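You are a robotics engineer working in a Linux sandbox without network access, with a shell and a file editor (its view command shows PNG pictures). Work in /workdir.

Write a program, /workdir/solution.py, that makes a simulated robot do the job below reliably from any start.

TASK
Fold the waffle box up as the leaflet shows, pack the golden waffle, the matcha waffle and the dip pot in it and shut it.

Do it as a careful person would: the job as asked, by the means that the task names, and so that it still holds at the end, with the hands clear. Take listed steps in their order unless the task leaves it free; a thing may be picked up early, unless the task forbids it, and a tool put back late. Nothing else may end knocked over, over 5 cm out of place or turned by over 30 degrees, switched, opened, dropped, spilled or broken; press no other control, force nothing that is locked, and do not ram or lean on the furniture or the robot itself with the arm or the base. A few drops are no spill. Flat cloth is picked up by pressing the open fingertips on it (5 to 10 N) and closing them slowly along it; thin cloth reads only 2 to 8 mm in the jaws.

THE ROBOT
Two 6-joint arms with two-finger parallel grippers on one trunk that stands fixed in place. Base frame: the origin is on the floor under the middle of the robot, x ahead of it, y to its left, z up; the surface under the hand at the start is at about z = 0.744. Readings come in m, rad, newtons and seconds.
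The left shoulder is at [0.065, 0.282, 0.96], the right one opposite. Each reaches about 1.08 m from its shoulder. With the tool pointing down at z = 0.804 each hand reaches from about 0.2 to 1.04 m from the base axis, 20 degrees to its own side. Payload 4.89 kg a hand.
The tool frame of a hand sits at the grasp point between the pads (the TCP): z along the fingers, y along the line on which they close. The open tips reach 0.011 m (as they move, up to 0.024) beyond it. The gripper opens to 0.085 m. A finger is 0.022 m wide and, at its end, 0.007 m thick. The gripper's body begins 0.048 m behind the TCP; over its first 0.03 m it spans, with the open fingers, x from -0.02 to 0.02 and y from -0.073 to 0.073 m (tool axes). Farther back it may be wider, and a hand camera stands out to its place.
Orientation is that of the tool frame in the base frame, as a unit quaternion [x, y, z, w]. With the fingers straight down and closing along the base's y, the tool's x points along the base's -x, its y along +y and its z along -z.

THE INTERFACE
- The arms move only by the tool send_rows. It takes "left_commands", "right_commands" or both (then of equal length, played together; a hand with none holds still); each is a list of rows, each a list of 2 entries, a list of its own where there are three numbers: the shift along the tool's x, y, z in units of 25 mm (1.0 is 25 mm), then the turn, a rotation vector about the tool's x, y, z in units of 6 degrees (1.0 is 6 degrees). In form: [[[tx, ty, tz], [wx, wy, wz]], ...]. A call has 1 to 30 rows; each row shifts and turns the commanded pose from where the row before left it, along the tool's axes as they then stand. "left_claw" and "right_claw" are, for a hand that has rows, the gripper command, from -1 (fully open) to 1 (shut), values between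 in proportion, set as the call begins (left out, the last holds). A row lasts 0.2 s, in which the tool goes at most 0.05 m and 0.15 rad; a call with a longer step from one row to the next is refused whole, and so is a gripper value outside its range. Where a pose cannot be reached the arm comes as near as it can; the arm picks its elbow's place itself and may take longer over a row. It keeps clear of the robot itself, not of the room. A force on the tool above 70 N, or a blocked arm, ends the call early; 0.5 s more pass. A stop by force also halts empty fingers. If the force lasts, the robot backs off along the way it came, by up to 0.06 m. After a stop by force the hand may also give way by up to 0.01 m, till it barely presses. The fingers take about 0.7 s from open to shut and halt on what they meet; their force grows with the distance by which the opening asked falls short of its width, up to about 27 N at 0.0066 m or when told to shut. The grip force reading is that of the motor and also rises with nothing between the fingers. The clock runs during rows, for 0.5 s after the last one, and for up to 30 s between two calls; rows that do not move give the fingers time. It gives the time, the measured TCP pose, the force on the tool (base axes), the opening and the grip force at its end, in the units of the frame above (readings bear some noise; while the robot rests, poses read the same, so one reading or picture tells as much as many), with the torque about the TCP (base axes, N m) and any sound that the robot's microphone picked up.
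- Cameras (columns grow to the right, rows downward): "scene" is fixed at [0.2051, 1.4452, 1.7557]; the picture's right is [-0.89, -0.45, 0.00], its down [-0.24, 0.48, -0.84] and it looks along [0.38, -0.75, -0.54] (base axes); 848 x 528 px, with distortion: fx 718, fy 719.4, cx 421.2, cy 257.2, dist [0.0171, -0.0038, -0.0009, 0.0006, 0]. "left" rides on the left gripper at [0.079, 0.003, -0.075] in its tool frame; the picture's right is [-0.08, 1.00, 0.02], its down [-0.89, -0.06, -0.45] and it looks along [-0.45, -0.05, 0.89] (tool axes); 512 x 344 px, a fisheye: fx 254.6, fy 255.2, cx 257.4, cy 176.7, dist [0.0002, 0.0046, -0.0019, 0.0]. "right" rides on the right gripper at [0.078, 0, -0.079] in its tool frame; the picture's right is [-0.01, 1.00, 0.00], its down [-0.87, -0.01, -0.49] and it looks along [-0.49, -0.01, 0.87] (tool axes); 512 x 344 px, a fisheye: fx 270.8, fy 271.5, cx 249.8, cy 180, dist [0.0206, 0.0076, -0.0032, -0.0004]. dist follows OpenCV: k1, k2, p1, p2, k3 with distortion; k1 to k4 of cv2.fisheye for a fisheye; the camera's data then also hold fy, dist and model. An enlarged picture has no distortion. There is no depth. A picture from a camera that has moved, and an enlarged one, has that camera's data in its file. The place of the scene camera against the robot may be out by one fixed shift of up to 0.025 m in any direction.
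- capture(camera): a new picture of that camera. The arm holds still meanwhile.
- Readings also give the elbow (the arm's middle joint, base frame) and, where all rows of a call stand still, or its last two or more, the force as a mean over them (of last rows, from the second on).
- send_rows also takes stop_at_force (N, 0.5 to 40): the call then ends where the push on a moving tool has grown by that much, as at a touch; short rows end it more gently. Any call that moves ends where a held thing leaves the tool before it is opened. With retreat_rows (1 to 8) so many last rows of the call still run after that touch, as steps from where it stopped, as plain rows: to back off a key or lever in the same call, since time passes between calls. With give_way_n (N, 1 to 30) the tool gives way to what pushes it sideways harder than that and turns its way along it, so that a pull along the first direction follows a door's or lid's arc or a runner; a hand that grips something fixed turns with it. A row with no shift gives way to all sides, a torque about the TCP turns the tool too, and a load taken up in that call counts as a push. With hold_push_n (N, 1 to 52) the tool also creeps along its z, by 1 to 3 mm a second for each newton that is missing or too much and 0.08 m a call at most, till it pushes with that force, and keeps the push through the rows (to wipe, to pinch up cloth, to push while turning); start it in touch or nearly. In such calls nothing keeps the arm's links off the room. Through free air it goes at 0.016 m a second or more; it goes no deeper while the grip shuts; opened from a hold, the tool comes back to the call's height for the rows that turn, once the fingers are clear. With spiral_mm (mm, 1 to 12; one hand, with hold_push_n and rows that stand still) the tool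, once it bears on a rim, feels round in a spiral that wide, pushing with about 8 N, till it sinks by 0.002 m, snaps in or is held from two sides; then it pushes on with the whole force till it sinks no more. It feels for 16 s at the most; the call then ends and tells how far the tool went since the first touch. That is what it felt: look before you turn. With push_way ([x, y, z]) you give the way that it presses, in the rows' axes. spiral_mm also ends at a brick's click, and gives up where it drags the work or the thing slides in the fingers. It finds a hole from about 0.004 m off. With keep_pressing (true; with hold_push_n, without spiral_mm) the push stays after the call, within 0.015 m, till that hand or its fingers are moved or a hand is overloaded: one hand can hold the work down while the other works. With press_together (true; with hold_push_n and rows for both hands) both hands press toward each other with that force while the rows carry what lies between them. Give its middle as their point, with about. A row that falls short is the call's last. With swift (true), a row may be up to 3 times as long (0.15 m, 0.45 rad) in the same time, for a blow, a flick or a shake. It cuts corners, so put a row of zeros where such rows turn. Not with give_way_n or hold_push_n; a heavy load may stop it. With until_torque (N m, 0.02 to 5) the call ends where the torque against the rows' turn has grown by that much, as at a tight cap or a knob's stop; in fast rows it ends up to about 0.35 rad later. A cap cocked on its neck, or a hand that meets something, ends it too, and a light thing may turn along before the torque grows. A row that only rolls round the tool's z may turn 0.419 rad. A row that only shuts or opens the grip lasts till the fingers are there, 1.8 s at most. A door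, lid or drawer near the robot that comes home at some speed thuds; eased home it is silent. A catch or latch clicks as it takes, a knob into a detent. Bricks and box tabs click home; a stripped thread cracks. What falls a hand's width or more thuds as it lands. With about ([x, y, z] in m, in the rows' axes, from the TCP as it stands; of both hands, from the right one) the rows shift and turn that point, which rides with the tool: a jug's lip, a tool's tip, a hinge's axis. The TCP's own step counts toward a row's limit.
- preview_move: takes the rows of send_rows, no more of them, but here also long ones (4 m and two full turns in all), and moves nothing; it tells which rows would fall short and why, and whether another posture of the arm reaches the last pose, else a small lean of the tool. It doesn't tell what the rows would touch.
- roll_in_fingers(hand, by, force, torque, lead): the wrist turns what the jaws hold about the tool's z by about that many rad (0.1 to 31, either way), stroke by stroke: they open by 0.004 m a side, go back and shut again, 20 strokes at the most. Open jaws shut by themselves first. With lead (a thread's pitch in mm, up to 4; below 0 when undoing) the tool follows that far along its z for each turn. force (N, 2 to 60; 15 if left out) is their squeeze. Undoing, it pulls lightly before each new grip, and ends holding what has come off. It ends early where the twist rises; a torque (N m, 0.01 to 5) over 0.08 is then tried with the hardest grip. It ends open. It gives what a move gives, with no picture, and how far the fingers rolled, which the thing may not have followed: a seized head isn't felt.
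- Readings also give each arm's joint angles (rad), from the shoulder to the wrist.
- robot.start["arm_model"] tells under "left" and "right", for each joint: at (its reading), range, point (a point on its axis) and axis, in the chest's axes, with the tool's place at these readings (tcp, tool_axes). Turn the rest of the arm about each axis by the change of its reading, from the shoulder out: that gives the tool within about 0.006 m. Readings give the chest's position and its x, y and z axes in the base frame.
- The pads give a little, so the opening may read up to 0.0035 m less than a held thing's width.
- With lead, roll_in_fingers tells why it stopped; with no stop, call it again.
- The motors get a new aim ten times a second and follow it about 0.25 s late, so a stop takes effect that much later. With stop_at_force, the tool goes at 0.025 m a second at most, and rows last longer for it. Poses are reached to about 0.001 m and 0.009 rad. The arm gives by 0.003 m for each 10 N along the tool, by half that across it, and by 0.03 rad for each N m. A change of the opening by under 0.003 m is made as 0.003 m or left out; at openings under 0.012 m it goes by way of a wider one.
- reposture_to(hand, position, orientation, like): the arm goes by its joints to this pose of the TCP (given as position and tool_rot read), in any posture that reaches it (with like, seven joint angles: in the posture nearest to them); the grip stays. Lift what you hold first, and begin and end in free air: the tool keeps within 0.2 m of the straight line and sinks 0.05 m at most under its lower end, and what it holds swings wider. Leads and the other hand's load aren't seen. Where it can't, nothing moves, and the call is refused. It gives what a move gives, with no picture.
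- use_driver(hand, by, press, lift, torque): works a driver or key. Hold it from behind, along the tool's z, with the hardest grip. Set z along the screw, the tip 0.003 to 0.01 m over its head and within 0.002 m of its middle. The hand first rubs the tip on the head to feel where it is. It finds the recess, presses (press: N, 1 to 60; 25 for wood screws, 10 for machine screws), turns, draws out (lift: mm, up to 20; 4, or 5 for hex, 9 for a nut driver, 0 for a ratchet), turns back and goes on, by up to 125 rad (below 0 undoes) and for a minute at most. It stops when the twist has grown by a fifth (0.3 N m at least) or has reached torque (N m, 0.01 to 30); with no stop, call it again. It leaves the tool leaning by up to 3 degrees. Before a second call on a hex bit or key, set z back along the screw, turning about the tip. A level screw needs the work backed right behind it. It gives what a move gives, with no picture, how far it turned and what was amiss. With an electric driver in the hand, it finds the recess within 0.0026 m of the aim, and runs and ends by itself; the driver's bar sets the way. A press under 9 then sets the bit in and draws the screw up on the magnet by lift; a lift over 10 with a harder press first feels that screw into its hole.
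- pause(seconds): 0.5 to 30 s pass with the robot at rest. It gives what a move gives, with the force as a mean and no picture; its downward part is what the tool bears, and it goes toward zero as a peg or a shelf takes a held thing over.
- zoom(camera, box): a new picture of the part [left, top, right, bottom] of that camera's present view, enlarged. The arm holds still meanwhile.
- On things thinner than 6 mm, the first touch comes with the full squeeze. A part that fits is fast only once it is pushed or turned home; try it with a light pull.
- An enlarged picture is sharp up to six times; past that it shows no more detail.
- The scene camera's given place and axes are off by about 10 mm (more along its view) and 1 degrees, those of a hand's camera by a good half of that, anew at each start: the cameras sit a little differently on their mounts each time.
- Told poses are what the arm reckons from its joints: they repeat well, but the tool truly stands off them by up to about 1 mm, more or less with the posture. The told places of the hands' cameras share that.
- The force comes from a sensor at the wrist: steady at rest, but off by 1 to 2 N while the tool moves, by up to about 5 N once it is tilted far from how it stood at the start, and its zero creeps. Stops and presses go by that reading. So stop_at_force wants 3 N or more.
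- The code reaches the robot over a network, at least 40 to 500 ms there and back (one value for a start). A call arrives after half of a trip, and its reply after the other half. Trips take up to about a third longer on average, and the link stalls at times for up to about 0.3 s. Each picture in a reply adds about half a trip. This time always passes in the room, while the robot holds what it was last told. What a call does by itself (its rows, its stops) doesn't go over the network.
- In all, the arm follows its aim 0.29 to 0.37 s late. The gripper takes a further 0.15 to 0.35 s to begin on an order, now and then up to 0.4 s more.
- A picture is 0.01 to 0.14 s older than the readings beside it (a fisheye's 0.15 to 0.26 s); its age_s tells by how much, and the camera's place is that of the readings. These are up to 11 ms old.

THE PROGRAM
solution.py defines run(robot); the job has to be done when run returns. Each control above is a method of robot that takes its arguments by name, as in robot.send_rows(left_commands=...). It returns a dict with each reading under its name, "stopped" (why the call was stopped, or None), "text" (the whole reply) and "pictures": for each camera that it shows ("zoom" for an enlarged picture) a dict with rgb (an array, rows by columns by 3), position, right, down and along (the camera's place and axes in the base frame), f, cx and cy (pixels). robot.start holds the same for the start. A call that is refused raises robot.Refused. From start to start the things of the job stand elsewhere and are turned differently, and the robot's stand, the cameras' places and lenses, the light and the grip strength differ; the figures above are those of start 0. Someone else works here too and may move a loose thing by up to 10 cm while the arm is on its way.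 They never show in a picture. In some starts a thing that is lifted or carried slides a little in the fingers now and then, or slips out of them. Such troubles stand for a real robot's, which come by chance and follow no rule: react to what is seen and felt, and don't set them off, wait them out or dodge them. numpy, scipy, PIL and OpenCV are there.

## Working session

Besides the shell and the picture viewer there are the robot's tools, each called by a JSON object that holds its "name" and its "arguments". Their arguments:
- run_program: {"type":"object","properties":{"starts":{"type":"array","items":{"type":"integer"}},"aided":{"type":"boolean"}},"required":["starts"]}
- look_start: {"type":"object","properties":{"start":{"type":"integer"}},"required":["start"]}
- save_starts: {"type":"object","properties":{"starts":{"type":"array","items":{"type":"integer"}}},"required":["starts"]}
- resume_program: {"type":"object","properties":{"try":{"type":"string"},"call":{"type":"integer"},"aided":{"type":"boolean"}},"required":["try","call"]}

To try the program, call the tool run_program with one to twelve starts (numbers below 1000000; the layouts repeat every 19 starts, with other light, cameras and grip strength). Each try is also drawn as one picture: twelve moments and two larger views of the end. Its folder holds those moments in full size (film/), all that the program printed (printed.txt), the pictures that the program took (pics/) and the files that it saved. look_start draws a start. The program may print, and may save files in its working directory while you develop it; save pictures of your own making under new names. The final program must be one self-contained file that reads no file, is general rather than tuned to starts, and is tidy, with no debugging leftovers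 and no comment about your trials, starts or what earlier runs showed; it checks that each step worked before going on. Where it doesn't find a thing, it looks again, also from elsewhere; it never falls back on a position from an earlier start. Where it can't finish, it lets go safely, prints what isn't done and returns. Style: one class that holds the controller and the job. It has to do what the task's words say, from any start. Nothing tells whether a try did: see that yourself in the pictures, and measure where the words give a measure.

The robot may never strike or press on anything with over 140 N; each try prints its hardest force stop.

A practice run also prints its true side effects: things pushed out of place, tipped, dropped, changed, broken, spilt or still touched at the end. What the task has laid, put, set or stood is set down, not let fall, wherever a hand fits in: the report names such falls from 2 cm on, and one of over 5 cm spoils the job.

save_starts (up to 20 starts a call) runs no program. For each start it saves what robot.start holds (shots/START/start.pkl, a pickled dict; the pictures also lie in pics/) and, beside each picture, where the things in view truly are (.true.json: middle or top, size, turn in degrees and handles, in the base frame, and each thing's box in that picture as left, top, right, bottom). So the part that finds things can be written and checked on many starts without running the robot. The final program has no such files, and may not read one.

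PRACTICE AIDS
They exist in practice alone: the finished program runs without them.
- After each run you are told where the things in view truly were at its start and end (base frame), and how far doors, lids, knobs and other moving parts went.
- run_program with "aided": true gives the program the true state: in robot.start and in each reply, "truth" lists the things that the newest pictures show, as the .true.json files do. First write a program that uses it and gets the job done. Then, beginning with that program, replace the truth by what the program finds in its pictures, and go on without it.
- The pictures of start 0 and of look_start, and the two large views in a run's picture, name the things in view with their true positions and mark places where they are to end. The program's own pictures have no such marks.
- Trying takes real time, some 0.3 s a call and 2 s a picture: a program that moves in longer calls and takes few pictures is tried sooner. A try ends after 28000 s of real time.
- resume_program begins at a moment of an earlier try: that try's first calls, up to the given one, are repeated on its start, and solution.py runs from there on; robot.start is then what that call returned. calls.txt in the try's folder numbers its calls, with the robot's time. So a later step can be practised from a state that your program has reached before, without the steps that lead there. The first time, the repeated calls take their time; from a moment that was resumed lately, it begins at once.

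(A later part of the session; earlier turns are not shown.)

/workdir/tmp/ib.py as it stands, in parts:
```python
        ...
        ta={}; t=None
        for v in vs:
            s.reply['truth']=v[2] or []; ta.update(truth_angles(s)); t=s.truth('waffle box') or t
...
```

```bash
cd /workdir && sed -i 's/        for v in vs:$/        for v in vs[:used[0]]:/' tmp/ib.py && rm tmp/ib_*.pkl; export OMP_NUM_THREADS=1
(SOL=/workdir/tmp/sol_old.py nohup python3 tmp/ib.py old 2 '06[78]_*' > tmp/ibo.txt 2>&1 &) ; (SOL=/workdir/tmp/sol_new.py nohup python3 tmp/ib.py new 2 '06[78]_*' > tmp/ibn.txt 2>&1 &)
cat seg.sh; ./seg.sh 068_start104 690 900 | cut -c1-170
```

```text
#!/bin/bash
# usage: seg.sh run t0 t1
awk -v a=$2 -v b=$3 '$1>=a && $1<=b' /workdir/runs/$1/log.txt | grep -v '^[0-9]* view ' | sed 's/  */ /g; s/\[ /[/g; s/ \]/]/g' | cut -c1-200
693 resync right [-2.9 1.1 -0.5] 0.008
710 press l at [20.3 24.9 5.3] err [5. -2.7 22.7] F [0.1 1.8 49.8] w0.0 true-est [-0.6 0.6 -1.2] yaw -0.0 t0
716 box 0.85 0.86 0.85 true-est [0.1 0.8 -1.2] yaw -0.0 t0 FW 29/31 IW 18/10
721 press l at [20.9 25.1 5.4] err [4. -2.1 18.8] F [-0.2 1.8 40.5] w0.0 true-est [0.1 0.8 -1.2] yaw -0.0 t0
737 sw r [-31.3 66.9] F [2.6 3.] FW=90.5 IW=29.4 LFE=90.2 LS=87.3 RFE=90.3 WT=45.7 H [-0.2 1.1 40.6] [0.1 0.8 -1.2] yaw -0.0 t0
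741 sw r [-32.2 16.2] F [-6. 2.6] IW=62.3 LS=89.9 RFE=89.6 RS=89.9 WT=96.3 H [0.3 1. 40.1] [0.1 0.8 -1.2] yaw -0.0 t0
743 sw r [-29.9 18.8] F [-8. -0.9] FW=88.9 IW=63.5 LFE=89.5 H [0.2 0.8 40.2] [0.1 0.8 -1.2] yaw -0.0 t0
746 sw r [-28.9 20.5] F [-14.7 0.1] H [-0.2 -0.1 40.3] [0.8 0.1 -1.2] yaw -0.0 t0
748 sw r [-27.5 21.5] F [-18.7 -3.2] IW=64.8 WT=95.5 H [0. -1.6 39.8] [0.1 -0.6 -1.2] yaw -0.0 t0
749 sw r [-26.8 21.6] F [-21.4 -3.8] IW=66 WT=94.7 H [-0. -4. 39.8] [0.9 -1.3 -1.2] yaw -0.0 t0
751 sw r [-26.1 21.6] F [-23.2 -3.7] IW=67.4 WT=93.7 H [0.1 -5.8 39.4] [0.9 -1.3 -1.2] yaw -0.0 t0
752 sw r [-25.5 21.6] F [-23.7 -3.4] IW=68.7 WT=92.7 H [-0.4 -7. 39.8] [0.2 -2. -1.2] yaw -0.0 t0
753 sw r [-24. 21.9] F [-24.7 -3.] IW=72 WT=90.4 H [0.1 -8.5 39.3] [0.9 -2.7 -1.2] yaw 1.0 t0
755 sw r [-23. 22.] F [-24.6 -3.6] IW=76.7 WT=87.2 H [-0.1 -9.2 39.6] [0.9 -2.7 -1.2] yaw 1.0 t0
756 sw r [-22. 22.1] F [-24.7 -2.1] IW=81.5 WT=84 H [-0.2 -10.3 39.2] [0.2 -3.4 -1.2] yaw 1.0 t0
758 sw r [-20.8 22.2] F [-25.6 -1.6] IW=86.1 WT=81 H [-0.3 -11.2 39.1] [0.2 -3.4 -1.2] yaw 1.0 t0
759 sw r [-19.6 22.3] F [-27.5 -1.9] IW=91 WT=77.9 H [-0.3 -12. 39.1] [0.9 -4.1 -1.2] yaw 1.0 t0
761 sw r [-18.3 22.4] F [-26. -2.] IW=94.9 WT=75.5 H [-0.2 -12.2 39.4] [0.9 -4.1 -1.2] yaw 1.0 t0
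762 sw r [-17.2 22.4] F [-27.7 -1.6] IW=99.7 WT=72.7 H [0. -12.8 38.6] [0.9 -4.1 -1.2] yaw 1.0 t0
764 sw r [-15.5 22.4] F [-27.7 -1.6] IW=104.6 WT=70.3 H [-0.5 -13.7 39.] [0.2 -4.9 -1.2] yaw 1.0 t0
768 sw r [-14.8 12.3] F [-3.4 0.5] FW=89.8 IW=108.4 WT=69.6 H [0.1 -12.6 39.5] [0.2 -4.9 -1.2] yaw 1.0 t0
771 sw r [-13.4 12.6] F [-14.7 -1.4] IW=109.9 H [-0.5 -12.7 39.6] [0.2 -4.9 -1.2] yaw 1.0 t0
773 sw r [-12.7 12.9] F [-27.7 -2.3] WT=70.3 H [-0.7 -14.7 38.7] [0.9 -5.5 -1.2] yaw 1.0 t0
775 sw r [-11.7 13.] F [-31.1 -2.6] H [-1.2 -17.3 38.8] [0.2 -6.3 -1.2] yaw 2.0 t0
780 sw r [-12. 12.5] F [-4.9 -1.9] IW=105.9 WT=74.3 H [-1. -16.1 39.1] [0.2 -6.3 -1.2] yaw 2.0 t0
782 sw r [-11.9 12.7] F [-19.6 -4.9] H [-0.9 -15.9 38.8] [0.2 -6.3 -1.2] yaw 2.0 t0
784 sw r [-11.4 12.8] F [-32. -4.7] H [-1.2 -17.3 38.9] [1. -7. -1.2] yaw 2.0 t0
786 sw r [-10.7 12.7] F [-31.9 -6.1] H [-1.7 -18.7 38.8] [1. -7. -1.2] yaw 2.0 t0
790 sw r [-10.9 13.1] F [-7.5 -2.] IW=105.2 WT=75.1 H [-1.4 -17.6 38.8] [1. -7. -1.2] yaw 2.0 t0
793 sw r [-31.1 82.1] F [-0.4 0.6] IW=103.7 H [-1.2 -15.7 39.4] [1. -7. -1.2] yaw 2.0 t0
797 sw r [-6.3 55.6] F [-0.3 1.8] IW=102.5 WT=76.5 H [-1.2 -13.3 39.3] [0.9 -5.5 -1.2] yaw 2.0 t0
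797 press r at [8.5 -70.2 58.6] err [2.1 -0.7 2.5] F [0.6 0.3 1.8] w0.0 true-est [0.9 -5.5 -1.2] yaw 2.0 t0
797 TROUBLE the right hand finds nothing to press on
797 STEP roll_front ('front wall', 'wall top', 'inner wall')
806 resync right [2.6 1. 2.1] 0.005
816 box 0.80 0.76 0.80 true-est [-0.5 0.5 -1.2] yaw 0.1 t0 FW 92/? WT 43/77 IW 33/102
832 box 0.70 0.65 0.70 true-est [0.1 0.5 -1.2] yaw 0.3 t0 FW 91/90 WT 47/77 IW 29/102
832 team left room 22 cost 0 hold 1
851 resync left [1.7 0.7 -1.2] 0.008
859 resync right [1.8 -0.1 0.1] 0.006
870 press r at [3.4 27.7 8.9] err [2.9 1.8 30.4] F [-1.3 -0.5 48.1] w0.0 true-est [0.1 0.5 -1.2] yaw 0.3 t0
876 box 0.76 0.76 0.76 true-est [1.2 -0.1 -1.2] yaw 0.4 t0 
878 press r at [4.5 27. 8.9] err [3.4 2. 26.3] F [0.9 0.1 41.7] w0.0 true-est [1.2 -0.1 -1.2] yaw 0.4 t0
886 resync left [-1. 1. -1.8] 0.004
889 sw l [-36.4 69.7] F [0.4 0.4] H [0.8 0.1 41.3] [1.2 -0.1 -1.2] yaw 0.4 t0
893 sw l [-29.8 14.2] F [0.1 0.2] H [0.7 -0.3 41.7] [1.2 -0.1 -1.2] yaw 0.4 t0
896 sw l [-23.2 16.8] F [-0.3 0.1] H [0.9 0.1 41.6] [1.2 -0.1 -1.2] yaw 0.4 t0
898 sw l [-18.1 18.4] F [-4.3 -0.3] IW=103.2 H [0.6 -0.2 41.8] [1.2 -0.1 -1.2] yaw 0.4 t0
900 sw l [-16.9 18.8] F [-22. 0.4] WT=77.2 H [0.8 -2.4 41.4] [1.2 -1.5 -1.2] yaw 0.4 t0
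```

```bash
cd /workdir && ./seg.sh 068_start111 850 875 | cut -c1-150; echo; ./seg.sh 068_start101 1960 2400 | cut -c1-190
```

```text
850 sw r [-13.5 12.4] F [-31.9 -3.4] H [-1.3 -10.2 40.9] [-0.6 -4.7 0.2] yaw 0.4 t0
851 sw r [-13.1 12.5] F [-30.8 -3.2] H [-1.7 -11. 41.] [-0.7 -5.7 0.2] yaw 0.4 t0
855 sw r [-12.9 12.5] F [-5.5 0.2] WT=74.2 H [-1.4 -10.6 40.5] [-0.7 -5.7 0.2] yaw 0.4 t0
858 sw r [-12.7 12.6] F [-24.6 -2.7] H [-1.9 -11.4 41.] [-0.7 -5.7 0.2] yaw 0.4 t0
860 sw r [-12.3 12.8] F [-32.3 -2.9] H [-2.2 -12.5 41.] [-0.7 -5.7 0.2] yaw 0.4 t0
861 sw r [-12.1 13.] F [-32.9 -3.2] H [-2.4 -13.2 40.9] [-0.9 -6.7 0.2] yaw 1.4 t0
866 sw r [-11.9 12.9] F [-5.7 0.] IW=105.7 H [-1.8 -12.5 40.5] [-0.9 -6.7 0.2] yaw 1.4 t0
869 sw r [-31.3 80.4] F [0.5 0.1] IW=104.1 WT=74.9 H [-1.8 -11.7 40.7] [-0.9 -6.7 0.2] yaw 1.4 t0
873 sw r [-5.7 54.9] F [1.4 3.9] IW=100.9 WT=78.2 H [-1.4 -11.1 40.4] [-0.7 -5.7 0.2] yaw 1.4 t0
873 press r at [7.4 -70.8 57.9] err [1.1 -1.3 1.9] F [-0.8 -1.4 3.9] w0.0 true-est [-0.7 -5.7 0.2] yaw 1.4 t0
873 TROUBLE the right hand finds nothing to press on
873 STEP roll_front ('front wall', 'wall top', 'inner wall')

1973 sw l [241.3 119.5] F [0.1 -0.3] LBE=85.5 L=10.9 LF=50.8 RBE=85.5 H [0.2 -1.2 16.6] [-1.9 -0.9 -0.3] yaw 0.2 t0
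1983 box 0.60 0.59 0.60 true-est [-2.4 -1.3 -0.3] yaw -0.0 t0 BW 36/? L 8/?
1991 box 0.59 0.58 0.59 true-est [-2.5 -1.2 -0.3] yaw -0.0 t0 BW 35/33 L 8/?
1991 CHECK back wall BW=32.8
1991 STEP shut ('back wall', 'lid', 'flap')
1991 team left room 25 cost 0 hold 1
2015 press r at [0.4 -66.3 62.7] err [1.8 0.1 9.4] F [-0.6 0.4 18.5] w0.0 true-est [-1.5 -1.2 -0.3] yaw -0.0 t0
2020 box 0.48 0.50 0.48 true-est [-1. -1. -0.3] yaw 0.0 t0 BW 35/? L 10/11
2030 box 0.50 0.50 0.50 true-est [-1. -0.6 -0.3] yaw -0.1 t0 BW 34/33 L 11/?
2048 sw l [3.2 45.5] F [-0.5 3.3] BW=90.4 LBE=89.9 L=51.1 RBE=89.9 H [-0.5 0.2 18.5] [-1. -0.6 -0.3] yaw -0.1 t0
2048 55 r at [0.9 -65.9 62.7] err [1.9 -0.1 9.4] F [-0.5 0.2 18.5] w0.0 true-est [-1. -0.6 -0.3] yaw -0.1 t0
2055 sw l [3.5 45.1] F [-0.4 3.4] L=64.2
2055 68 l at [0.1 43. 56.1] err [0.1 1.7 0.9] F [2.2 -0.4 3.4] w75.6 true-est [-1.9 -1.7 -0.3] yaw -0.1 t0
2062 in r at [-0. -65.3 63.4] err [-0.1 -0.5 4.4] F [0.6 -2.8 9.1] w0.0 BW=89.6 LLW=93.9 L=73.4 LF=107.7 true-est [-1.1 3.4 -0.3] yaw -1.1 t0
2062 in l at [0.3 42.3 52.4] err [0.3 2.4 2.] F [-0.8 2.8 4.4] w75.6 true-est [-1.1 3.4 -0.3] yaw -1.1 t0
2066 >> ["stopped in row 9 (left hand): the force on the tool changed by as much as was asked; the commanded pose now lies on the row's line, as far along as th"]
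2066 TROUBLE the left arm stopped: stopped in row 9 (left hand): the force on the tool changed by as much as was asked; the commanded pose now lies on the row's line, as far along as the too
2066 STEP shut ('back wall', 'lid', 'flap')
2074 resync left [-0.2 -1.4 0.7] 0.003
2090 box 0.74 0.25 0.74 true-est [-0.5 -0.3 -0.3] yaw -0.5 t0 BW 49/? L 42/41 F 57/60
2100 box 0.60 0.11 0.60 true-est [-1.2 -0.3 -0.3] yaw -0.6 t0 BW 51/? L 40/41 F 58/60
2100 team left room 25 cost 0 hold 1
2121 press r at [0.3 -66.7 64.3] err [1.1 0.9 8.] F [0.7 0.3 17.2] w0.0 BW=48.6 LBE=86.8 L=41.4 RBE=86.7 true-est [-1.2 -0.3 -0.3] yaw 0.4 t0
2126 box 0.61 0.66 0.61 true-est [-1.1 0. -0.3] yaw 0.1 t0 BW 50/? L 41/?
2133 resync left [-0.7 1.2 -1.5] 0.005
2134 box 0.68 0.66 0.68 true-est [-1.4 -0.7 -0.3] yaw 0.4 t0 BW 51/? L 39/41
2147 sw l [1.8 44.8] F [0. 0.7] BW=87.3 LBE=89.4 L=56.3 LF=59.8 RBE=89.4 H [-0.9 0.8 17.4] [-1.4 -0.7 -0.3] yaw 0.4 t0
2147 55 r at [0.1 -67.3 64.4] err [1.2 0.8 8.] F [-0.9 0.8 17.4] w0.0 true-est [-1.4 -0.7 -0.3] yaw 0.4 t0
2160 sw l [1.4 45.3] F [0.8 2.2] BW=88.5 L=67.2
2160 68 l at [1.4 40.9 56.5] err [1.3 -0.3 1.2] F [1.5 0.8 2.2] w75.2 true-est [-1.3 -2.7 -0.3] yaw -0.6 t0
2166 in r at [0.3 -64.2 64.2] err [0.3 0.6 5.2] F [-0.5 -1.2 10.1] w0.0 BW=86.4 L=76.3 LF=110.8 true-est [-1.4 -0.7 -0.3] yaw 0.4 t0
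2166 in l at [1.4 41.2 52.7] err [1.3 1.4 2.3] F [1.6 4. 5.1] w76.0 true-est [-1.4 -0.7 -0.3] yaw 0.4 t0
2172 in r at [0.6 -58.4 60.3] err [0.6 0.6 1.5] F [-0.9 -2.9 4.] w0.0 LF=121 true-est [-1.4 0.3 -0.3] yaw -0.6 t0
2172 in l at [1.6 41.7 52.5] err [1.4 1.9 2.1] F [0.9 3.8 4.9] w76.0 true-est [-1.4 0.3 -0.3] yaw -0.6 t0
2177 in r at [0. -52.4 61.] err [0.1 0.4 1.] F [-0.9 -2.5 1.2] w0.0 LF=132.9 true-est [-1.4 -0.7 -0.3] yaw -0.6 t0
2177 in l at [1.5 41.6 52.6] err [1.5 1.7 2.2] F [1. 3.2 7.2] w76.0 true-est [-1.4 -0.7 -0.3] yaw -0.6 t0
2180 TROUBLE the flap stands on the front wall
2180 STEP shut ('back wall', 'lid', 'flap')
2187 resync left [0.2 1.3 -1.6] 0.002
2196 resync right [1.2 0.9 0.8] 0.010
2206 box 0.70 0.27 0.70 true-est [-0.1 -0.5 -0.3] yaw -0.5 t0 BW 49/? L 44/44 F 72/78
2217 box 0.63 0.16 0.63 true-est [-0.6 -0.4 -0.3] yaw -0.6 t0 BW 49/? L 44/44 F 75/78
2217 team left room 25 cost 0 hold 1
2232 resync right [2.1 -1.6 0.3] 0.010
2241 press r at [49.7 -66.3 62.7] err [1. 0.2 9.3] F [-0.8 0.3 18.8] w0.0 BW=48.4 L=43.8 RBE=86.7 true-est [-0.6 -0.4 -0.3] yaw -0.6 t0
2246 box 0.69 0.71 0.69 true-est [-0.8 -0.8 -0.3] yaw -0.7 t0 BW 51/? L 41/?
2253 box 0.69 0.69 0.69 true-est [-0.7 -0.8 -0.3] yaw -0.6 t0 BW 50/? L 43/44
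2266 sw l [2. 45.8] F [1.1 0.1] BW=86.6 LLW=90 L=57 LF=77.5 RBE=89.4 H [-0.7 -0. 18.8] [-0.7 -0.8 -0.3] yaw -0.6 t0
2266 55 r at [49.6 -66.9 62.7] err [1. -0. 9.3] F [-0.7 -0. 18.8] w0.0 true-est [-0.7 -0.8 -0.3] yaw -0.6 t0
2278 sw l [2.2 45.9] F [0.7 2.] L=69
2278 68 l at [0.7 41.7 56.9] err [0.7 0.4 1.7] F [1.9 0.7 2.] w75.2 true-est [-0.6 -2.8 -0.3] yaw -0.6 t0
2285 in r at [-0.7 -64.8 63.7] err [-0.7 0. 4.8] F [-0.7 -0.3 10.1] w0.0 L=77 LF=110.4 true-est [-0.7 -0.8 -0.3] yaw -0.6 t0
2285 in l at [0.5 41.4 52.9] err [0.4 1.4 2.6] F [-0.3 2.3 2.9] w75.6 true-est [-0.7 -0.8 -0.3] yaw -0.6 t0
2291 sw l [2.8 45.6] F [0.5 2.9] BW=87.7 LLW=88 L=91.6 LF=88.1
2312 held l at [0.1 40.8 41.9] err [0. 1. 1.5] F [2.1 0.5 2.4] w75.2 true-est [-0.7 -1.8 -0.3] yaw -0.6 t0
2315 sw l [21.4 101.5] F [0.5 0.9] 
2323 resync left [-0.2 1.5 1.2] 0.004
2324 box 0.73 0.73 0.73 true-est [-4. -0.7 -0.3] yaw -0.4 t0 BW 89/88 L 91/92
2331 box 0.59 0.68 0.68 true-est [-1.2 -0.9 -0.3] yaw -0.5 t0 BW 89/88 L 94/92
2331 CHECK lid 
2340 resync left [1.8 1. -1.5] 0.005
```

```bash
cd /workdir && cat src/f_pack.py
```

```text
    # ------------------------------------------------------------------ packing

    def grasps(self, food, frame, slack=24, rise=35, off_middle=0):
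        """The poses on a food that lies in this frame, by hand, grip and spin; those that score above 0 will do."""
        width, spins = food.size[1], range(0, 360, 15 if food.name == 'dip pot' else 180)
        grips = [tool(vec(off_middle, 0, 3 + 8 * cos(lean) + 11 * sin(lean) + abs(sin(cant)) * (width / 2 + 7)),
                      turn(X, cant) @ turn(Y, lean) @ turn(Z, roll) @ DOWN, Z * (tip_length(width) - 8))
                 for lean, cant, roll in GRIPS]
        frames = np.array([[rigid(up * Z) @ frame @ level(vec(0, 0, 0, spin)) for up in (0, rise)] for spin in spins])
        poses = frames @ np.array(grips)[:, None, None]
        rooms = np.reshape([self.room_for(arm_shape(hand, poses, width + slack), self.card_blocks()[1:], 0)
                            for hand in HANDS], (2, len(GRIPS), len(spins), 2)).min(3)
        rows = np.reshape([stances(hand, np.concatenate(poses[:, :, 0])) for hand in HANDS], (*rooms.shape, 7))
        return SimpleNamespace(poses=poses[:, :, 0], frames=frames[:, 0], stances=rows, rise=rise, width=width + slack,
                               scores=rooms + 20 * np.sign(rooms - 2) - abs(GRIPS) @ vec((0.2,), (0.5,), (0,)))

    def best_grip(self, picks, puts):
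        """The score of the best grip that does for both ends with little turning between them, and those ends."""
        change = picks.stances[:, :, :, None] - puts.stances[:, :, None]
        scores = np.minimum(picks.scores[:, :, :, None], puts.scores[:, :, None])
        scores -= np.maximum(scores, 0) * np.tanh(0.8 * norm(change[..., 3:6], axis=-1) + abs(change[..., 6]) / 1000)
        scores *= 1 - 0.2 * self.retries * np.random.default_rng(self.retries).random(scores.shape)
        hand, grip, *spins = np.unravel_index(scores.argmax(), scores.shape)
        return scores.max(), *(SimpleNamespace(hand=HANDS[hand], pose=end.poses[grip, spin], frame=end.frames[spin],
                                               rise=end.rise, width=end.width) for end, spin in zip((picks, puts), spins))

    def free_frames(self, food):
        """Frames on bare table in which the food could be set down, in easy reach."""
        blocks = self.room_blocks()[1:] + self.card_blocks() + self.food_blocks()
        spots = self.table_top(70)[4:, 1:4].reshape(-1, 3)
        spots = spots[np.min([block_gaps(spots + up * Z, blocks) for up in (0, 60, 120)], 0) > 80]
        spots = sorted(spots, key=lambda spot: max(norm(spot - ARM_BASE * MIRROR[hand]) for hand in HANDS))
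        return [level(np.r_[spot, yaw]) for spot in spots[:7] for yaw in range(0, 180, 180 if food.name == 'dip pot' else 30)]

    def grip_force(self, hand, count=4):
        readings = []
        for _ in range(count):
            self.pause(0.5)
            readings.append(self.reply[hand + '_grasp_force'])
        return np.mean(readings)

    def grip_gently(self, hand, food):
        """Creep up on a food's width, since jaws that aim past it crush it; on a waffle, tighten a little."""
        pot = food.name == 'dip pot'
        for opening in food.size[1] + np.arange(1.5, -8, -0.3):
            self.set_grip(hand, opening + 3.6)  # the jaws make a small change only by way of a wider opening
            self.set_grip(hand, opening)
            if self.grip_force(hand, 1) > 0.15 and self.grip_force(hand) > (1 if pot else 0.55):
                break
        else:
            raise RuntimeError('the jaws find nothing')
        food.size[1] = opening + 1
        for squeeze in () if pot else (3.1, 6.2):
            self.set_grip(hand, opening - squeeze)
            if self.grip_force(hand) > 1:
                break
        self.note('touch at %.1f, squeeze %.1f, %.1f N' % (opening, opening - self.grip[hand], self.reply[hand + '_grasp_force']))  #dbg

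    def lower(self, hand, pose):
        """Go down to a pose in the base frame, slowly enough not to dent a food that is in the way."""
        self.run_path(hand, [inv(self.box) @ pose], step=1, stop_at_force=3.5)

    def take_hold(self, food, pick):
        hand = pick.hand
        self.park(OTHER[hand])
        self.travel(hand, rigid(pick.rise * Z) @ pick.pose, pick.width)
        shift = self.food_shift(hand, food, pick.frame)
        if shift is None or norm(shift) > 8 + 4 * self.retries:
            raise RuntimeError(f'the {food.name} has moved')
        self.lower(hand, pick.pose)
        self.grip_gently(hand, food)

    def set_down(self, put, shift=0):
        """Lower the food from above its place, less its shift in the fingers, and let go of it."""
        pose = rigid(1.5 * Z - shift) @ put.pose
        self.move({put.hand: [rigid(put.rise * Z) @ pose]})
        with suppress(RuntimeError):
            self.lower(put.hand, pose)
        landed = self.pose(put.hand)[2, 3] < pose[2, 3] + 10
        if landed:
            self.set_grip(put.hand, self.carried.size[1] + 8)
            self.carried = None
        self.move({put.hand: [rigid(put.rise * Z) @ pose]}, step=10)
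        if not landed:
            raise RuntimeError('something is in the way of the food')

    def carry(self, food, pick, put):
        """Take a food from one place to another. If that goes wrong, put it back."""
        hand = pick.hand
        self.take_hold(food, pick)
        self.carried = SimpleNamespace(size=food.size, pose=inv(pick.pose) @ pick.frame)
        try:
            self.nudge(hand, pick.rise * Z, step=8)
            self.travel(hand, rigid(put.rise * Z) @ put.pose)
            if self.grip_force(hand) < 0.3:
                raise RuntimeError(f'the {food.name} has slipped out')
            shift = self.food_shift(hand, food, self.pose(hand) @ self.carried.pose)
            along = put.frame[:3, 0]
            self.set_down(put, 0 if shift is None else along * (shift @ along))
        finally:
            if self.carried and self.grip_force(hand) > 0.3:
                self.travel(hand, rigid(pick.rise * Z) @ pick.pose)
                self.set_down(pick)
            self.carried = None

    def turn_waffle(self, food):
        """Push or rake one end of a waffle round the other with a fingertip, so that a hand can take it."""
        def ease(frame):
            return max(self.grasps(food, frame, off_middle=off).scores.max() - off / 2 for off in (0, 30))

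        things = self.room_blocks()[1:] + self.food_blocks()
        outline = vec(*product((-0.5, 0, 0.5), (-0.5, 0.5), (0, 1))) * food.size
        ways, before = [], ease(level(food.place))
        for end, side, angle in product((-1, 1), (-1, 1), (25, 45, 60, 75)):
            pivot, spot = -45 * end * X, vec(end * (food.size[0] / 2 - 13), side * food.size[1] / 2, 0)
            frames = [level(food.place) @ tool(pivot, turn(Z, -end * side * part), pivot) for part in np.linspace(0, angle, 5)]
            swept = np.concatenate([apply(frame, outline) for frame in frames[1:]])
            gain = ease(frames[-1]) - before
            if gain < 0 or block_gaps(swept, things).min() < 8 or apply(inv(level(self.corner)), swept)[:, 0].min() < 15:
                continue
            frames = np.array(frames)
            points, normals = frames[:, :3, 3] + frames[:, :3, :3] @ spot, side * frames[:, :3, 1]
            for hand, swing, tilt, roll in product(HANDS, range(-165, 181, 15), (0, 25, 40, 55), (0, 180)):
                rotation = turn(Z, heading(normals[2]) + swing) @ turn(Y, tilt) @ turn(Z, roll) @ DOWN
                low = 4 + tilt / 8
                overreach = (WAFFLE_HEIGHT - low) * np.maximum(normals @ rotation[:, 2], 0) / cos(tilt)
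                poses = [fingertip(points[k] + (gap + overreach[k]) * normals[k] + (up + 11 * sin(tilt)) * Z, normals[k], rotation)
                         for k, gap, up in ((0, 0, 40), (0, 8 - tilt / 6, low), *product(range(1, 5), (0,), (low,)), (4, 0, 40))]
                shape = arm_shape(hand, poses, 0)
                if self.room_for(shape, [], 0).min() > 0:
                    ways.append(SimpleNamespace(hand=hand, poses=poses, shape=shape, swept=swept,
                                                cost=tilt / 10 + 3 * abs(sin(swing)) - gain))
                    ways[-1].turned = frames[-1], (angle, swing, tilt)  #dbg
        if not ways:
            raise RuntimeError(f'no hand reaches the {food.name}')
        ways = sorted(ways, key=lambda way: way.cost)[:30]

        def planner(_):
            card = self.card_blocks()
            for way in ways:
                way.room = min(self.room_for(way.shape, card, 0).min(), block_gaps(way.swept, card).min() - 8)
                way.score = way.room + 15 * np.sign(way.room) - (way.cost - ways[0].cost) / 2
            return max(ways, key=lambda way: way.score)

        way = self.make_room(planner)
        self.note('turn %s room %.0f cost %.0f' % (way.hand, way.room, way.cost - before), way.turned[1])  #dbg
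        self.turned = way.turned[0]  #dbg
        self.park(OTHER[way.hand])
        self.travel(way.hand, way.poses[0], 0)
        self.lower(way.hand, way.poses[1])
        self.move({way.hand: way.poses[2:-1]}, step=3, stop_at_force=5)
        self.log('turned', way.hand)  #dbg
        self.nudge(way.hand, 35 * Z)

    def bring_in_reach(self, food):
        """Slide the box out of the way, or draw a waffle nearer by its end, or else turn it."""
        def planner(_):
            room = max(self.grasps(food, level(food.place), off_middle=off).scores.max() - off / 3 for off in offsets)
            return SimpleNamespace(score=room, room=room)

        offsets = (0,) if food.name == 'dip pot' else (0, 30)
        with suppress(RuntimeError):
            self.make_room(planner)
        if food.name == 'dip pot' or self.grasps(food, level(food.place)).scores.max() > 0:
            return
        picks = self.grasps(food, level(food.place), off_middle=30)
        score, pick, _ = self.best_grip(picks, picks)
        if score < 0:
            return self.turn_waffle(food)
        draws = [rigid(turn(Z, bearing) @ vec(60, 0, 2)) for bearing in range(0, 360, 30)]
        draw = max(draws, key=lambda draw: min(
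            self.grasps(food, draw @ level(food.place), off_middle=30).scores.flat[picks.scores.argmax()] + 15,
            self.grasps(food, draw @ level(food.place)).scores.max()))
        self.note('draw', pick.hand, '%.0f' % score, draw[:2, 3])  #dbg
        self.take_hold(food, pick)
        self.move({pick.hand: [draw @ pick.pose]}, step=3, stop_at_force=5)
        self.set_grip(pick.hand, pick.width)
        self.nudge(pick.hand, pick.rise * Z)
        food.place[:2] += draw[:2, 3]

    def slot(self, food):
        """The frame in the box in which a food is set down, beside those that are packed."""
        across = 20
        if self.packed:
            edge = min(self.far * other.place[0] - other.size[1] / 2 for other in self.packed.values())
            if food.name == 'dip pot':
                across = max(edge - food.size[1] / 2 - 6, (edge - PACKING_SPAN - 1) / 2)
            else:
                across = min(edge - food.size[1] / 2 - 20, -21)
        return self.box @ level(vec(self.far * across, 2, 3, 90))

    def pack(self, name):
        """Set a food down in the box; first turn it or move it on the table if no one grip does for that."""
        self.let_go()
        for _ in range(6):
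            food = self.find_food(name)
            if self.lies_in_box(food):
                return self.find_packed(self.nearest(food.place[:3]), name)
            picks, puts = self.grasps(food, level(food.place)), self.grasps(food, self.slot(food), 2, 70)
            score, pick, put = self.best_grip(picks, puts)
            self.note('direct %s %.0f pick %.0f put %.0f' % (pick.hand, score, picks.scores.max(), puts.scores.max()))  #dbg
            if picks.scores.max() < 0:
                self.bring_in_reach(food)
                continue
            goal = puts
            for stage in [self.grasps(food, frame) for frame in self.free_frames(food) if score < 15]:
                staged = 0.7 * min(self.best_grip(picks, stage)[0], 0.7 * self.best_grip(stage, puts)[0])
                if staged > score:
                    score, goal = staged, stage
            if score < 0:
                break
            _, pick, put = self.best_grip(picks, goal)
            self.note('stage %s %.0f' % (pick.hand, score)) if goal is not puts else 0  #dbg
            self.carry(food, pick, put)
            food.place = np.r_[put.frame[:3, 3], heading(put.frame[:, 0])]
            if goal is puts:
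                return self.find_packed(put.hand, name)
        raise RuntimeError(f"the {name} can't be brought to the box")

    def lies_in_box(self, food):
        return abs(apply(inv(self.box), food.place[:3])).max() < 75

    def find_packed(self, hand, name):
        """Make sure by sight that a food lies on the box's floor, and note where."""
        self.inspect(hand)
        views = []
        for distance in (240, 290, 200):
            views.append(self.look(hand, apply(self.box, vec(*product((-70, 0, 70), (-55, 0, 55), (10,)))), distance, views))
            food = self.spot_food(views[-1], name, 3)
            if food and self.lies_in_box(food):
                self.note('packed', food.size, self.food_error(name, level(food.place)))  #dbg
                food.size = (self.foods.pop(name, None) or self.packed[name]).size
                food.place = np.r_[apply(inv(self.box), food.place[:3]), food.place[3] - self.place[3]]
                self.note('  at', food.place)  #dbg
                self.packed[name] = food
                return food
        raise RuntimeError(f'the {name} is not in the box')

    def push_aside(self, name):
        """Push a waffle in the box to the far side, to make room for what comes next."""
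        food = self.packed[name]
        start = self.far * food.place[0] - food.size[1] / 2 - 7 - 27 * abs(cos(food.place[3]))
        end = PACKING_SPAN - 2 - sum(other.size[1] for other in self.packed.values())
        rows = [(-80.5 - edge, up, 0) for edge, up in ((start, 75), (start, 5.5), (end, 5.5), (end - 6, 5.5), (end - 6, 75))]
        ways = self.strokes(self.near + ' side', rows, 0, rolls=(0, 180), shifts=(-self.far * food.place[1],), leans=(0,))
        for way in ways:
            way.width = 40
        way = self.rank(ways, self.card_blocks())[0]
        if self.retries or way.room < 2:
            way = self.team_up(ways, ON_WALL)
        else:
            self.park(OTHER[way.hand])
        self.travel(way.hand, self.box @ way.poses[0], way.width)
        self.lower(way.hand, self.box @ way.poses[1])
        self.move({way.hand: [self.box @ way.poses[2]]}, step=1.2, stop_at_force=3.5)
        self.log('pushed', way.hand)  #dbg
        self.nudge(way.hand, -6 * self.far * X)
        self.nudge(way.hand, 70 * Z)
        food.place[0] = self.far * (end + food.size[1] / 2)
        food = self.find_packed(way.hand, name)
        if self.far * food.place[0] - food.size[1] / 2 < end - 4:
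            raise RuntimeError(f'the {name} leaves no room')

    # ------------------------------------------------------------------ shutting

    def raise_lid(self, names):
        """Lift the open lid till its creases keep it high enough for a hand to get behind it."""
        wall, lid = self.angles['back wall'], self.angles['lid']
        if wall + lid > 55:
            return
        arc = [(out, max(up, 8), tilt) for out, up, tilt in scooping((53.2, 125), [(wall - 6, lid), (66, lid + 8), (90, 35)])]
        away = [(arc[0][0] + 70, arc[0][1], 55), (arc[0][0] + 80, arc[0][1] + 40, 45)]
        way = self.team_up(self.strokes('back wall', away + arc[::-3], 75), ON_WALL, **dict(zip(names, (90, 35))))
        self.enter(way, away[1], 75)
        self.angles.update(zip(names, (50, 15)))
        self.sweep(way, away[:1] + arc, 75, step=20)
        self.pause(10)
        self.sweep(way, arc[::-1] + away, 75, step=20)
        self.check(way.hand, 'back wall', 26, 'lid')

    def shut(self, names):
        """With the open hand astride the back corner, bring the lid down; tuck the flap in with the other."""
        def astride(lid):
            return 1.8, 44.2, 90 - lid + np.degrees(np.arcsin(12 * sin(lid) / 75))

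        def tucking(way, lid, flap):
            out, up = chain((153, 180), (53.2, 90), (142.9, 90 - lid), (28, 90 - lid - flap), (1.5, 180 - lid - flap))
            normal = vec(-cos(lid + flap), 0, sin(lid + flap))
            return way.frame @ fingertip(vec(out, 0, up), normal, turn(Y, 45) @ way.grip)

        def together(lids, flap):
            stopped = self.move({front.hand: [self.box @ tucking(front, lid, flap) for lid in lids],
                                 rear.hand: [self.box @ pose for pose in stroke(rear, map(astride, lids), 75)]})
            if stopped:
                raise RuntimeError(f'the arms stopped: {stopped}')

        if self.angles['lid'] > 84:
            return
        under = [(190, 60, 62), (112.4, 26.6, 62), (75.2, 46.2, 60), (30.2, 50.7, 58)]
        ways = self.strokes('back wall', [*under, *map(astride, (35, 60, 90)), (20, 100, 9)], 75)
        for way in ways:
            way.partners = self.strokes('front wall', [(55, 125, 45), (24, 66, 45), (60, 110, 45)], 0, (0, 180), hands=[OTHER[way.hand]])
            for partner in way.partners:
                partner.poses[1:1] = [tucking(partner, 68, 40), tucking(partner, 76, 122)]
        rear = self.team_up(ways, ON_WALL, **dict(zip(names, (90, 55))))
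        front = rear.partner
        self.enter(rear, under[0], 75)
        self.angles.update(zip(names, (90, 55)))
        self.sweep(rear, [*under[1:], *map(astride, (35, 45, 55))], 75, step=15)
        self.log('55', front.hand)  #dbg
        if self.force(front.hand)[2] < ON_WALL.force / 3:
            raise RuntimeError('the box has slipped away')
        self.holder = None
        self.lift_off(front.hand, 12)
        self.nudge(front.hand, -50 * Y)
        self.travel(front.hand, self.box @ front.poses[0])
        self.sweep(rear, [astride(68)], 75)
        self.log('68', rear.hand)  #dbg
        spring = self.load(rear)[1]
        self.run_path(front.hand, [tucking(front, 68, flap) for flap in (40, 55, 70, 90, 108)], step=8)
        for flap in (122, 134, 146):
            together([68, *range(68, 77)], flap)
            self.log('in', front.hand)  #dbg
            self.log('in', rear.hand)  #dbg
            if self.load(rear)[1] < spring + 1.5:
                break
            together(range(76, 67, -1), flap)
        else:
            raise RuntimeError('the flap stands on the front wall')
        self.run_path(front.hand, front.poses[-2:], step=15)
        self.sweep(rear, map(astride, range(77, 92)), 75, stop_at_force=12)
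        self.angles.update(zip(names, (89, 91, 88)))
        self.pause(20)
        self.log('held', rear.hand)  #dbg
        self.nudge(rear.hand, vec(0, 6, 10), step=2)
        self.sweep(rear, [(20, 100, 9)], 75)
        self.pause(5)
        self.check(rear.hand, 'lid', 84, 'back wall')
```

```bash
cd /workdir && for d in runs/06[78]_*; do grep -q ' 68 [lr] at' $d/log.txt || continue; echo "== ${d:5}"; grep -A7 ' 68 [lr] at' $d/log.txt | grep -E ' (68|in|held|sw) [lr] |TROUBLE' | sed 's/  */ /g; s/\[ /[/g; s/ \]/]/g; s/ err \[[^]]*\]//; s/ w[0-9.]* / /; s/true-est//; s/ yaw.*//; s/^[0-9]* //; s/ at / /' | head -4 | paste -sd'|'; done | cut -c1-330
```

```text
== 067_start100
68 l [-0. 41.3 56.1] F [-1.7 -0.6 3.1]  [-0.1 -4.1 0.]|in r [0.6 -66. 63.2] F [-1.1 -3.5 8.] BW=87.7 L=77.8 LF=107.1  [0.3 2. 0.]|in l [-0.5 42.1 49.9] F [-2.1 3. 2.2]  [0.3 2. 0.]|sw l [1.4 43.9] F [-0.5 4.3] LLW=95.8 L=92.3 LF=87.5
== 067_start102
68 l [0.7 41.7 56.1] F [-1.6 -0.7 1.9]  [0.1 -5.7 0.3]|in r [1.3 -66.6 63.2] F [-0.3 -4.7 8.3] BW=87.5 L=78.8 LF=107  [0.7 1.5 0.3]|in l [1.1 42.2 50.2] F [-0.4 4.3 -1.5]  [0.7 1.5 0.3]|sw l [2. 44.3] F [-1.4 -0.1] L=92.9 LF=86.9
== 067_start105
68 r [-1.2 40.6 56.1] F [-3.1 0.6 1.]  [-0.3 -3.3 0.2]|in l [-0.3 -65.7 63.5] F [1.9 -3.9 9.6] BW=86.4 L=79.4 LF=113.1  [-1. -0.4 0.2]|in r [-1.1 40.9 50.3] F [-4. 6. -2.9]  [-1. -0.4 0.2]|sw r [1.3 45.] F [1.5 0.9] BW=88 L=91.4 LF=88.4 RLW=95.6
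== 067_start106
68 l [0.2 41.2 56.1] F [1.9 -0.2 2.5]  [0.1 -6.3 0.2]|in r [1.5 -65.2 63.1] F [-0.9 -4.3 8.6] BW=88.4 IW=92.6 L=76.9 LF=110.1  [-0.5 1.9 0.2]|in l [0.6 41.8 50.6] F [1.7 2.7 0.]  [-0.5 1.9 0.2]|sw l [2.3 44.5] F [-2.4 2.4] BW=87.6 LLW=95.1 L=92 LF=87.7
== 067_start107
68 r [-0.1 40.3 56.8] F [1. -0.7 1.8]  [-0.8 -8.7 -0.3]|in l [-1.1 -65.4 63.3] F [0.1 -4.4 9.8] BW=87.9 L=77.8 LF=111.5  [-0.9 1.3 -0.3]|in r [-0.5 41.3 50.6] F [-0.2 4. -0.6]  [-0.9 1.3 -0.3]|sw r [1.6 45.2] F [-1.7 2.3] L=92.1 LF=87.6
== 067_start109
68 l [0.8 41.2 55.7] F [1.1 -2.5 1.3]  [1.5 -2.2 -0.4]|in r [-0.4 -65.1 63.2] F [-0.5 -4.1 10.9] BW=87.3 LLW=93.7 L=78.8 LF=111.4  [2. 1.8 -0.4]|in l [1.2 41.8 50.2] F [1. 3.6 -1.3]  [2. 1.8 -0.4]|sw l [1.9 44.7] F [-3.4 1.3] L=92.5 LF=87.2
== 067_start110
68 r [-13.5 41.7 58.3] F [0.6 3.4 2.]  [0.1 -4.5 0.2]|in l [-0.2 -64.6 64.3] F [2.2 -2.5 15.5] BW=87 L=78.7 LF=112.6  [-0.9 0.8 0.2]|in r [-14. 42.5 52.3] F [1.9 7.1 0.2]  [-0.9 0.8 0.2]|sw r [1.1 45.5] F [4. 1.8] L=91.7 LF=87.9
== 067_start112
68 l [1.6 41.8 56.1] F [-1.2 -0.5 1.5]  [1.9 -6.3 -1.]|in r [1.1 -67.2 62.9] F [-1.2 -2.9 9.2] BW=88.7 L=77.2 LF=108.6  [2.2 2.9 -1.]|in l [1. 42.3 50.1] F [-1.6 4.5 -2.3]  [2.2 2.9 -1.]|sw l [2.5 44.7] F [0.6 0.1] BW=87.6 L=91.4 LF=88.2 RLW=93.6
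== 067_start113
68 l [0.2 40.3 55.3] F [0.9 1.9 -0.4]  [-0.7 -7.2 0.6]|in r [0.7 -67. 64.2] F [-0.4 -5. 7.6] BW=86.5 L=80.7 LF=107.7  [-0.3 0.6 0.6]|in l [0.4 41.3 49.6] F [0.9 7.2 -4.4]  [-0.3 0.6 0.6]|sw l [1.2 44.] F [3. -1.7] BW=87.7 L=93.5 LF=86.3
== 067_start97
68 l [0.3 40.9 55.1] F [-0.1 -0.3 1.8]  [0.6 -5.4 0.6]|in r [0.3 -66.1 63.8] F [0.7 -3.4 9.6] BW=86.9 L=79.2 LF=108.6  [0.1 -0.4 0.6]|in l [0.4 41.1 49.6] F [0. 4.4 0.2]  [0.1 -0.4 0.6]|sw l [1.8 43.7] F [-1.2 1.] BW=87.7 LLW=94.8 L=93 LF=86.8
== 068_start101
68 l [0.1 43. 56.1] F [2.2 -0.4 3.4]  [-1.9 -1.7 -0.3]|in r [-0. -65.3 63.4] F [0.6 -2.8 9.1] BW=89.6 LLW=93.9 L=73.4 LF=107.7  [-1.1 3.4 -0.3]|in l [0.3 42.3 52.4] F [-0.8 2.8 4.4]  [-1.1 3.4 -0.3]|TROUBLE the left arm stopped: stopped in row 9 (left hand): the force on the tool changed by as much as was asked; the commanded po
== 068_start104
68 l [0.5 41.4 55.2] F [2. -0.7 1.2]  [0.2 -3.5 -1.2]|in r [0.6 -66.6 63.6] F [-3. -3.9 7.2] BW=86.4 L=79.5 LF=106.9  [0.7 0.9 -1.2]|in l [0.6 41.6 49.5] F [1.9 2.3 -1.7]  [0.7 0.9 -1.2]|sw l [2.7 44.5] F [-1.6 1.4] BW=88.3 L=91.1 LF=88.7
== 068_start106
68 l [1. 40.4 56.3] F [1.4 -1. 0.3]  [1.3 -5.4 0.2]|in r [0. -65.2 63.3] F [-0.7 -3.2 11.6] BW=88.2 L=77.1 LF=112.4  [1.3 0.6 0.2]|in l [1.2 41.4 50.2] F [1.9 3.7 -2.5]  [1.3 0.6 0.2]|sw l [1.5 44.5] F [-2.7 -0.2] LLW=94.9 L=92 LF=87.7
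== 068_start114
68 l [0.7 42.7 56.] F [-0.9 1.4 1.9]  [0.7 -4.5 -0.5]|in r [-0.5 -65.3 63.7] F [-0.6 -1.2 13.3] BW=86.4 LBE=89.3 LLW=94 L=79.5 LF=106.6  [-0.2 1.6 -0.5]|in l [0.2 42.6 49.9] F [-0.1 4.2 1.3]  [-0.2 1.6 -0.5]|sw l [3.2 44.7] F [1.3 4.6] BW=88 LBE=90.3 L=91.7 LF=88.1
== 068_start117
68 l [0.4 41.8 57.] F [-0.1 2.7 1.2]  [-1.4 -2.3 0.]|in r [0.4 -64.7 62.7] F [-1.9 -2.8 10.1] BW=88.1 L=76.4 LF=109.8  [-1.1 2.8 0.]|in l [0.4 42.2 51.] F [1.7 6. -0.6]  [-1.1 2.8 0.]|sw l [2.6 45.6] F [3.7 -0.1] L=91.5 LF=88.1
== 068_start120
68 l [1.4 42.5 55.2] F [-2.5 0.2 1.6]  [0.9 -5.2 0.4]|in r [0.3 -66.2 62.3] F [0.1 -4.9 8.6] BW=89.7 L=76.6 LF=106.2  [1.2 4.8 0.4]|in l [1.4 43.3 49.1] F [-2. 5. -1.5]  [1.2 4.8 0.4]|sw l [3.3 43.7] F [0.2 1.] BW=87.7 L=92.8 LF=87
== 068_start127
68 r [0.4 41.8 56.1] F [0.3 1.1 -0.4]  [-1.1 -4.2 -0.6]|in l [-0.5 -66.6 61.7] F [-0.1 -4.7 4.8] L=75.4 LF=107.2  [-1.3 2.9 -0.6]|in r [0.1 41.2 50.2] F [-1.9 3.7 -1.7]  [-1.3 2.9 -0.6]|sw r [2.2 43.5] F [-0.1 -1.5] BW=87.7 L=92.8 LF=86.9
== 068_start130
68 l [-0.2 41.5 56.] F [0.5 -1. 2.1]  [0.9 -6.2 -0.]|in r [-0.2 -65.5 63.7] F [-0.3 -5. 7.9] BW=88.5 L=76.9 LF=108.7  [1.2 2.9 -0.]|in l [0.8 42.8 50.] F [1.4 3. -0.1]  [1.2 2.9 -0.]|sw l [2.2 43.7] F [-0.7 0.7] BW=87.7 LLW=97.1 L=92.8 LF=87
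== 068_start99
68 r [-0.8 41.8 56.5] F [-0.8 3.1 2.4]  [-0.7 -1.6 -0.6]|in l [0.1 -64.6 63.2] F [2.9 -2.1 13.1] BW=86.3 L=78.4 LF=110.2 RLW=94.6  [-1.7 0.4 -0.6]|in r [-0.8 42. 50.5] F [-2.1 5.1 1.1]  [-1.7 0.4 -0.6]|sw r [2.9 45.2] F [3.7 4.9] BW=88.2 L=90.4 LF=89.3
```

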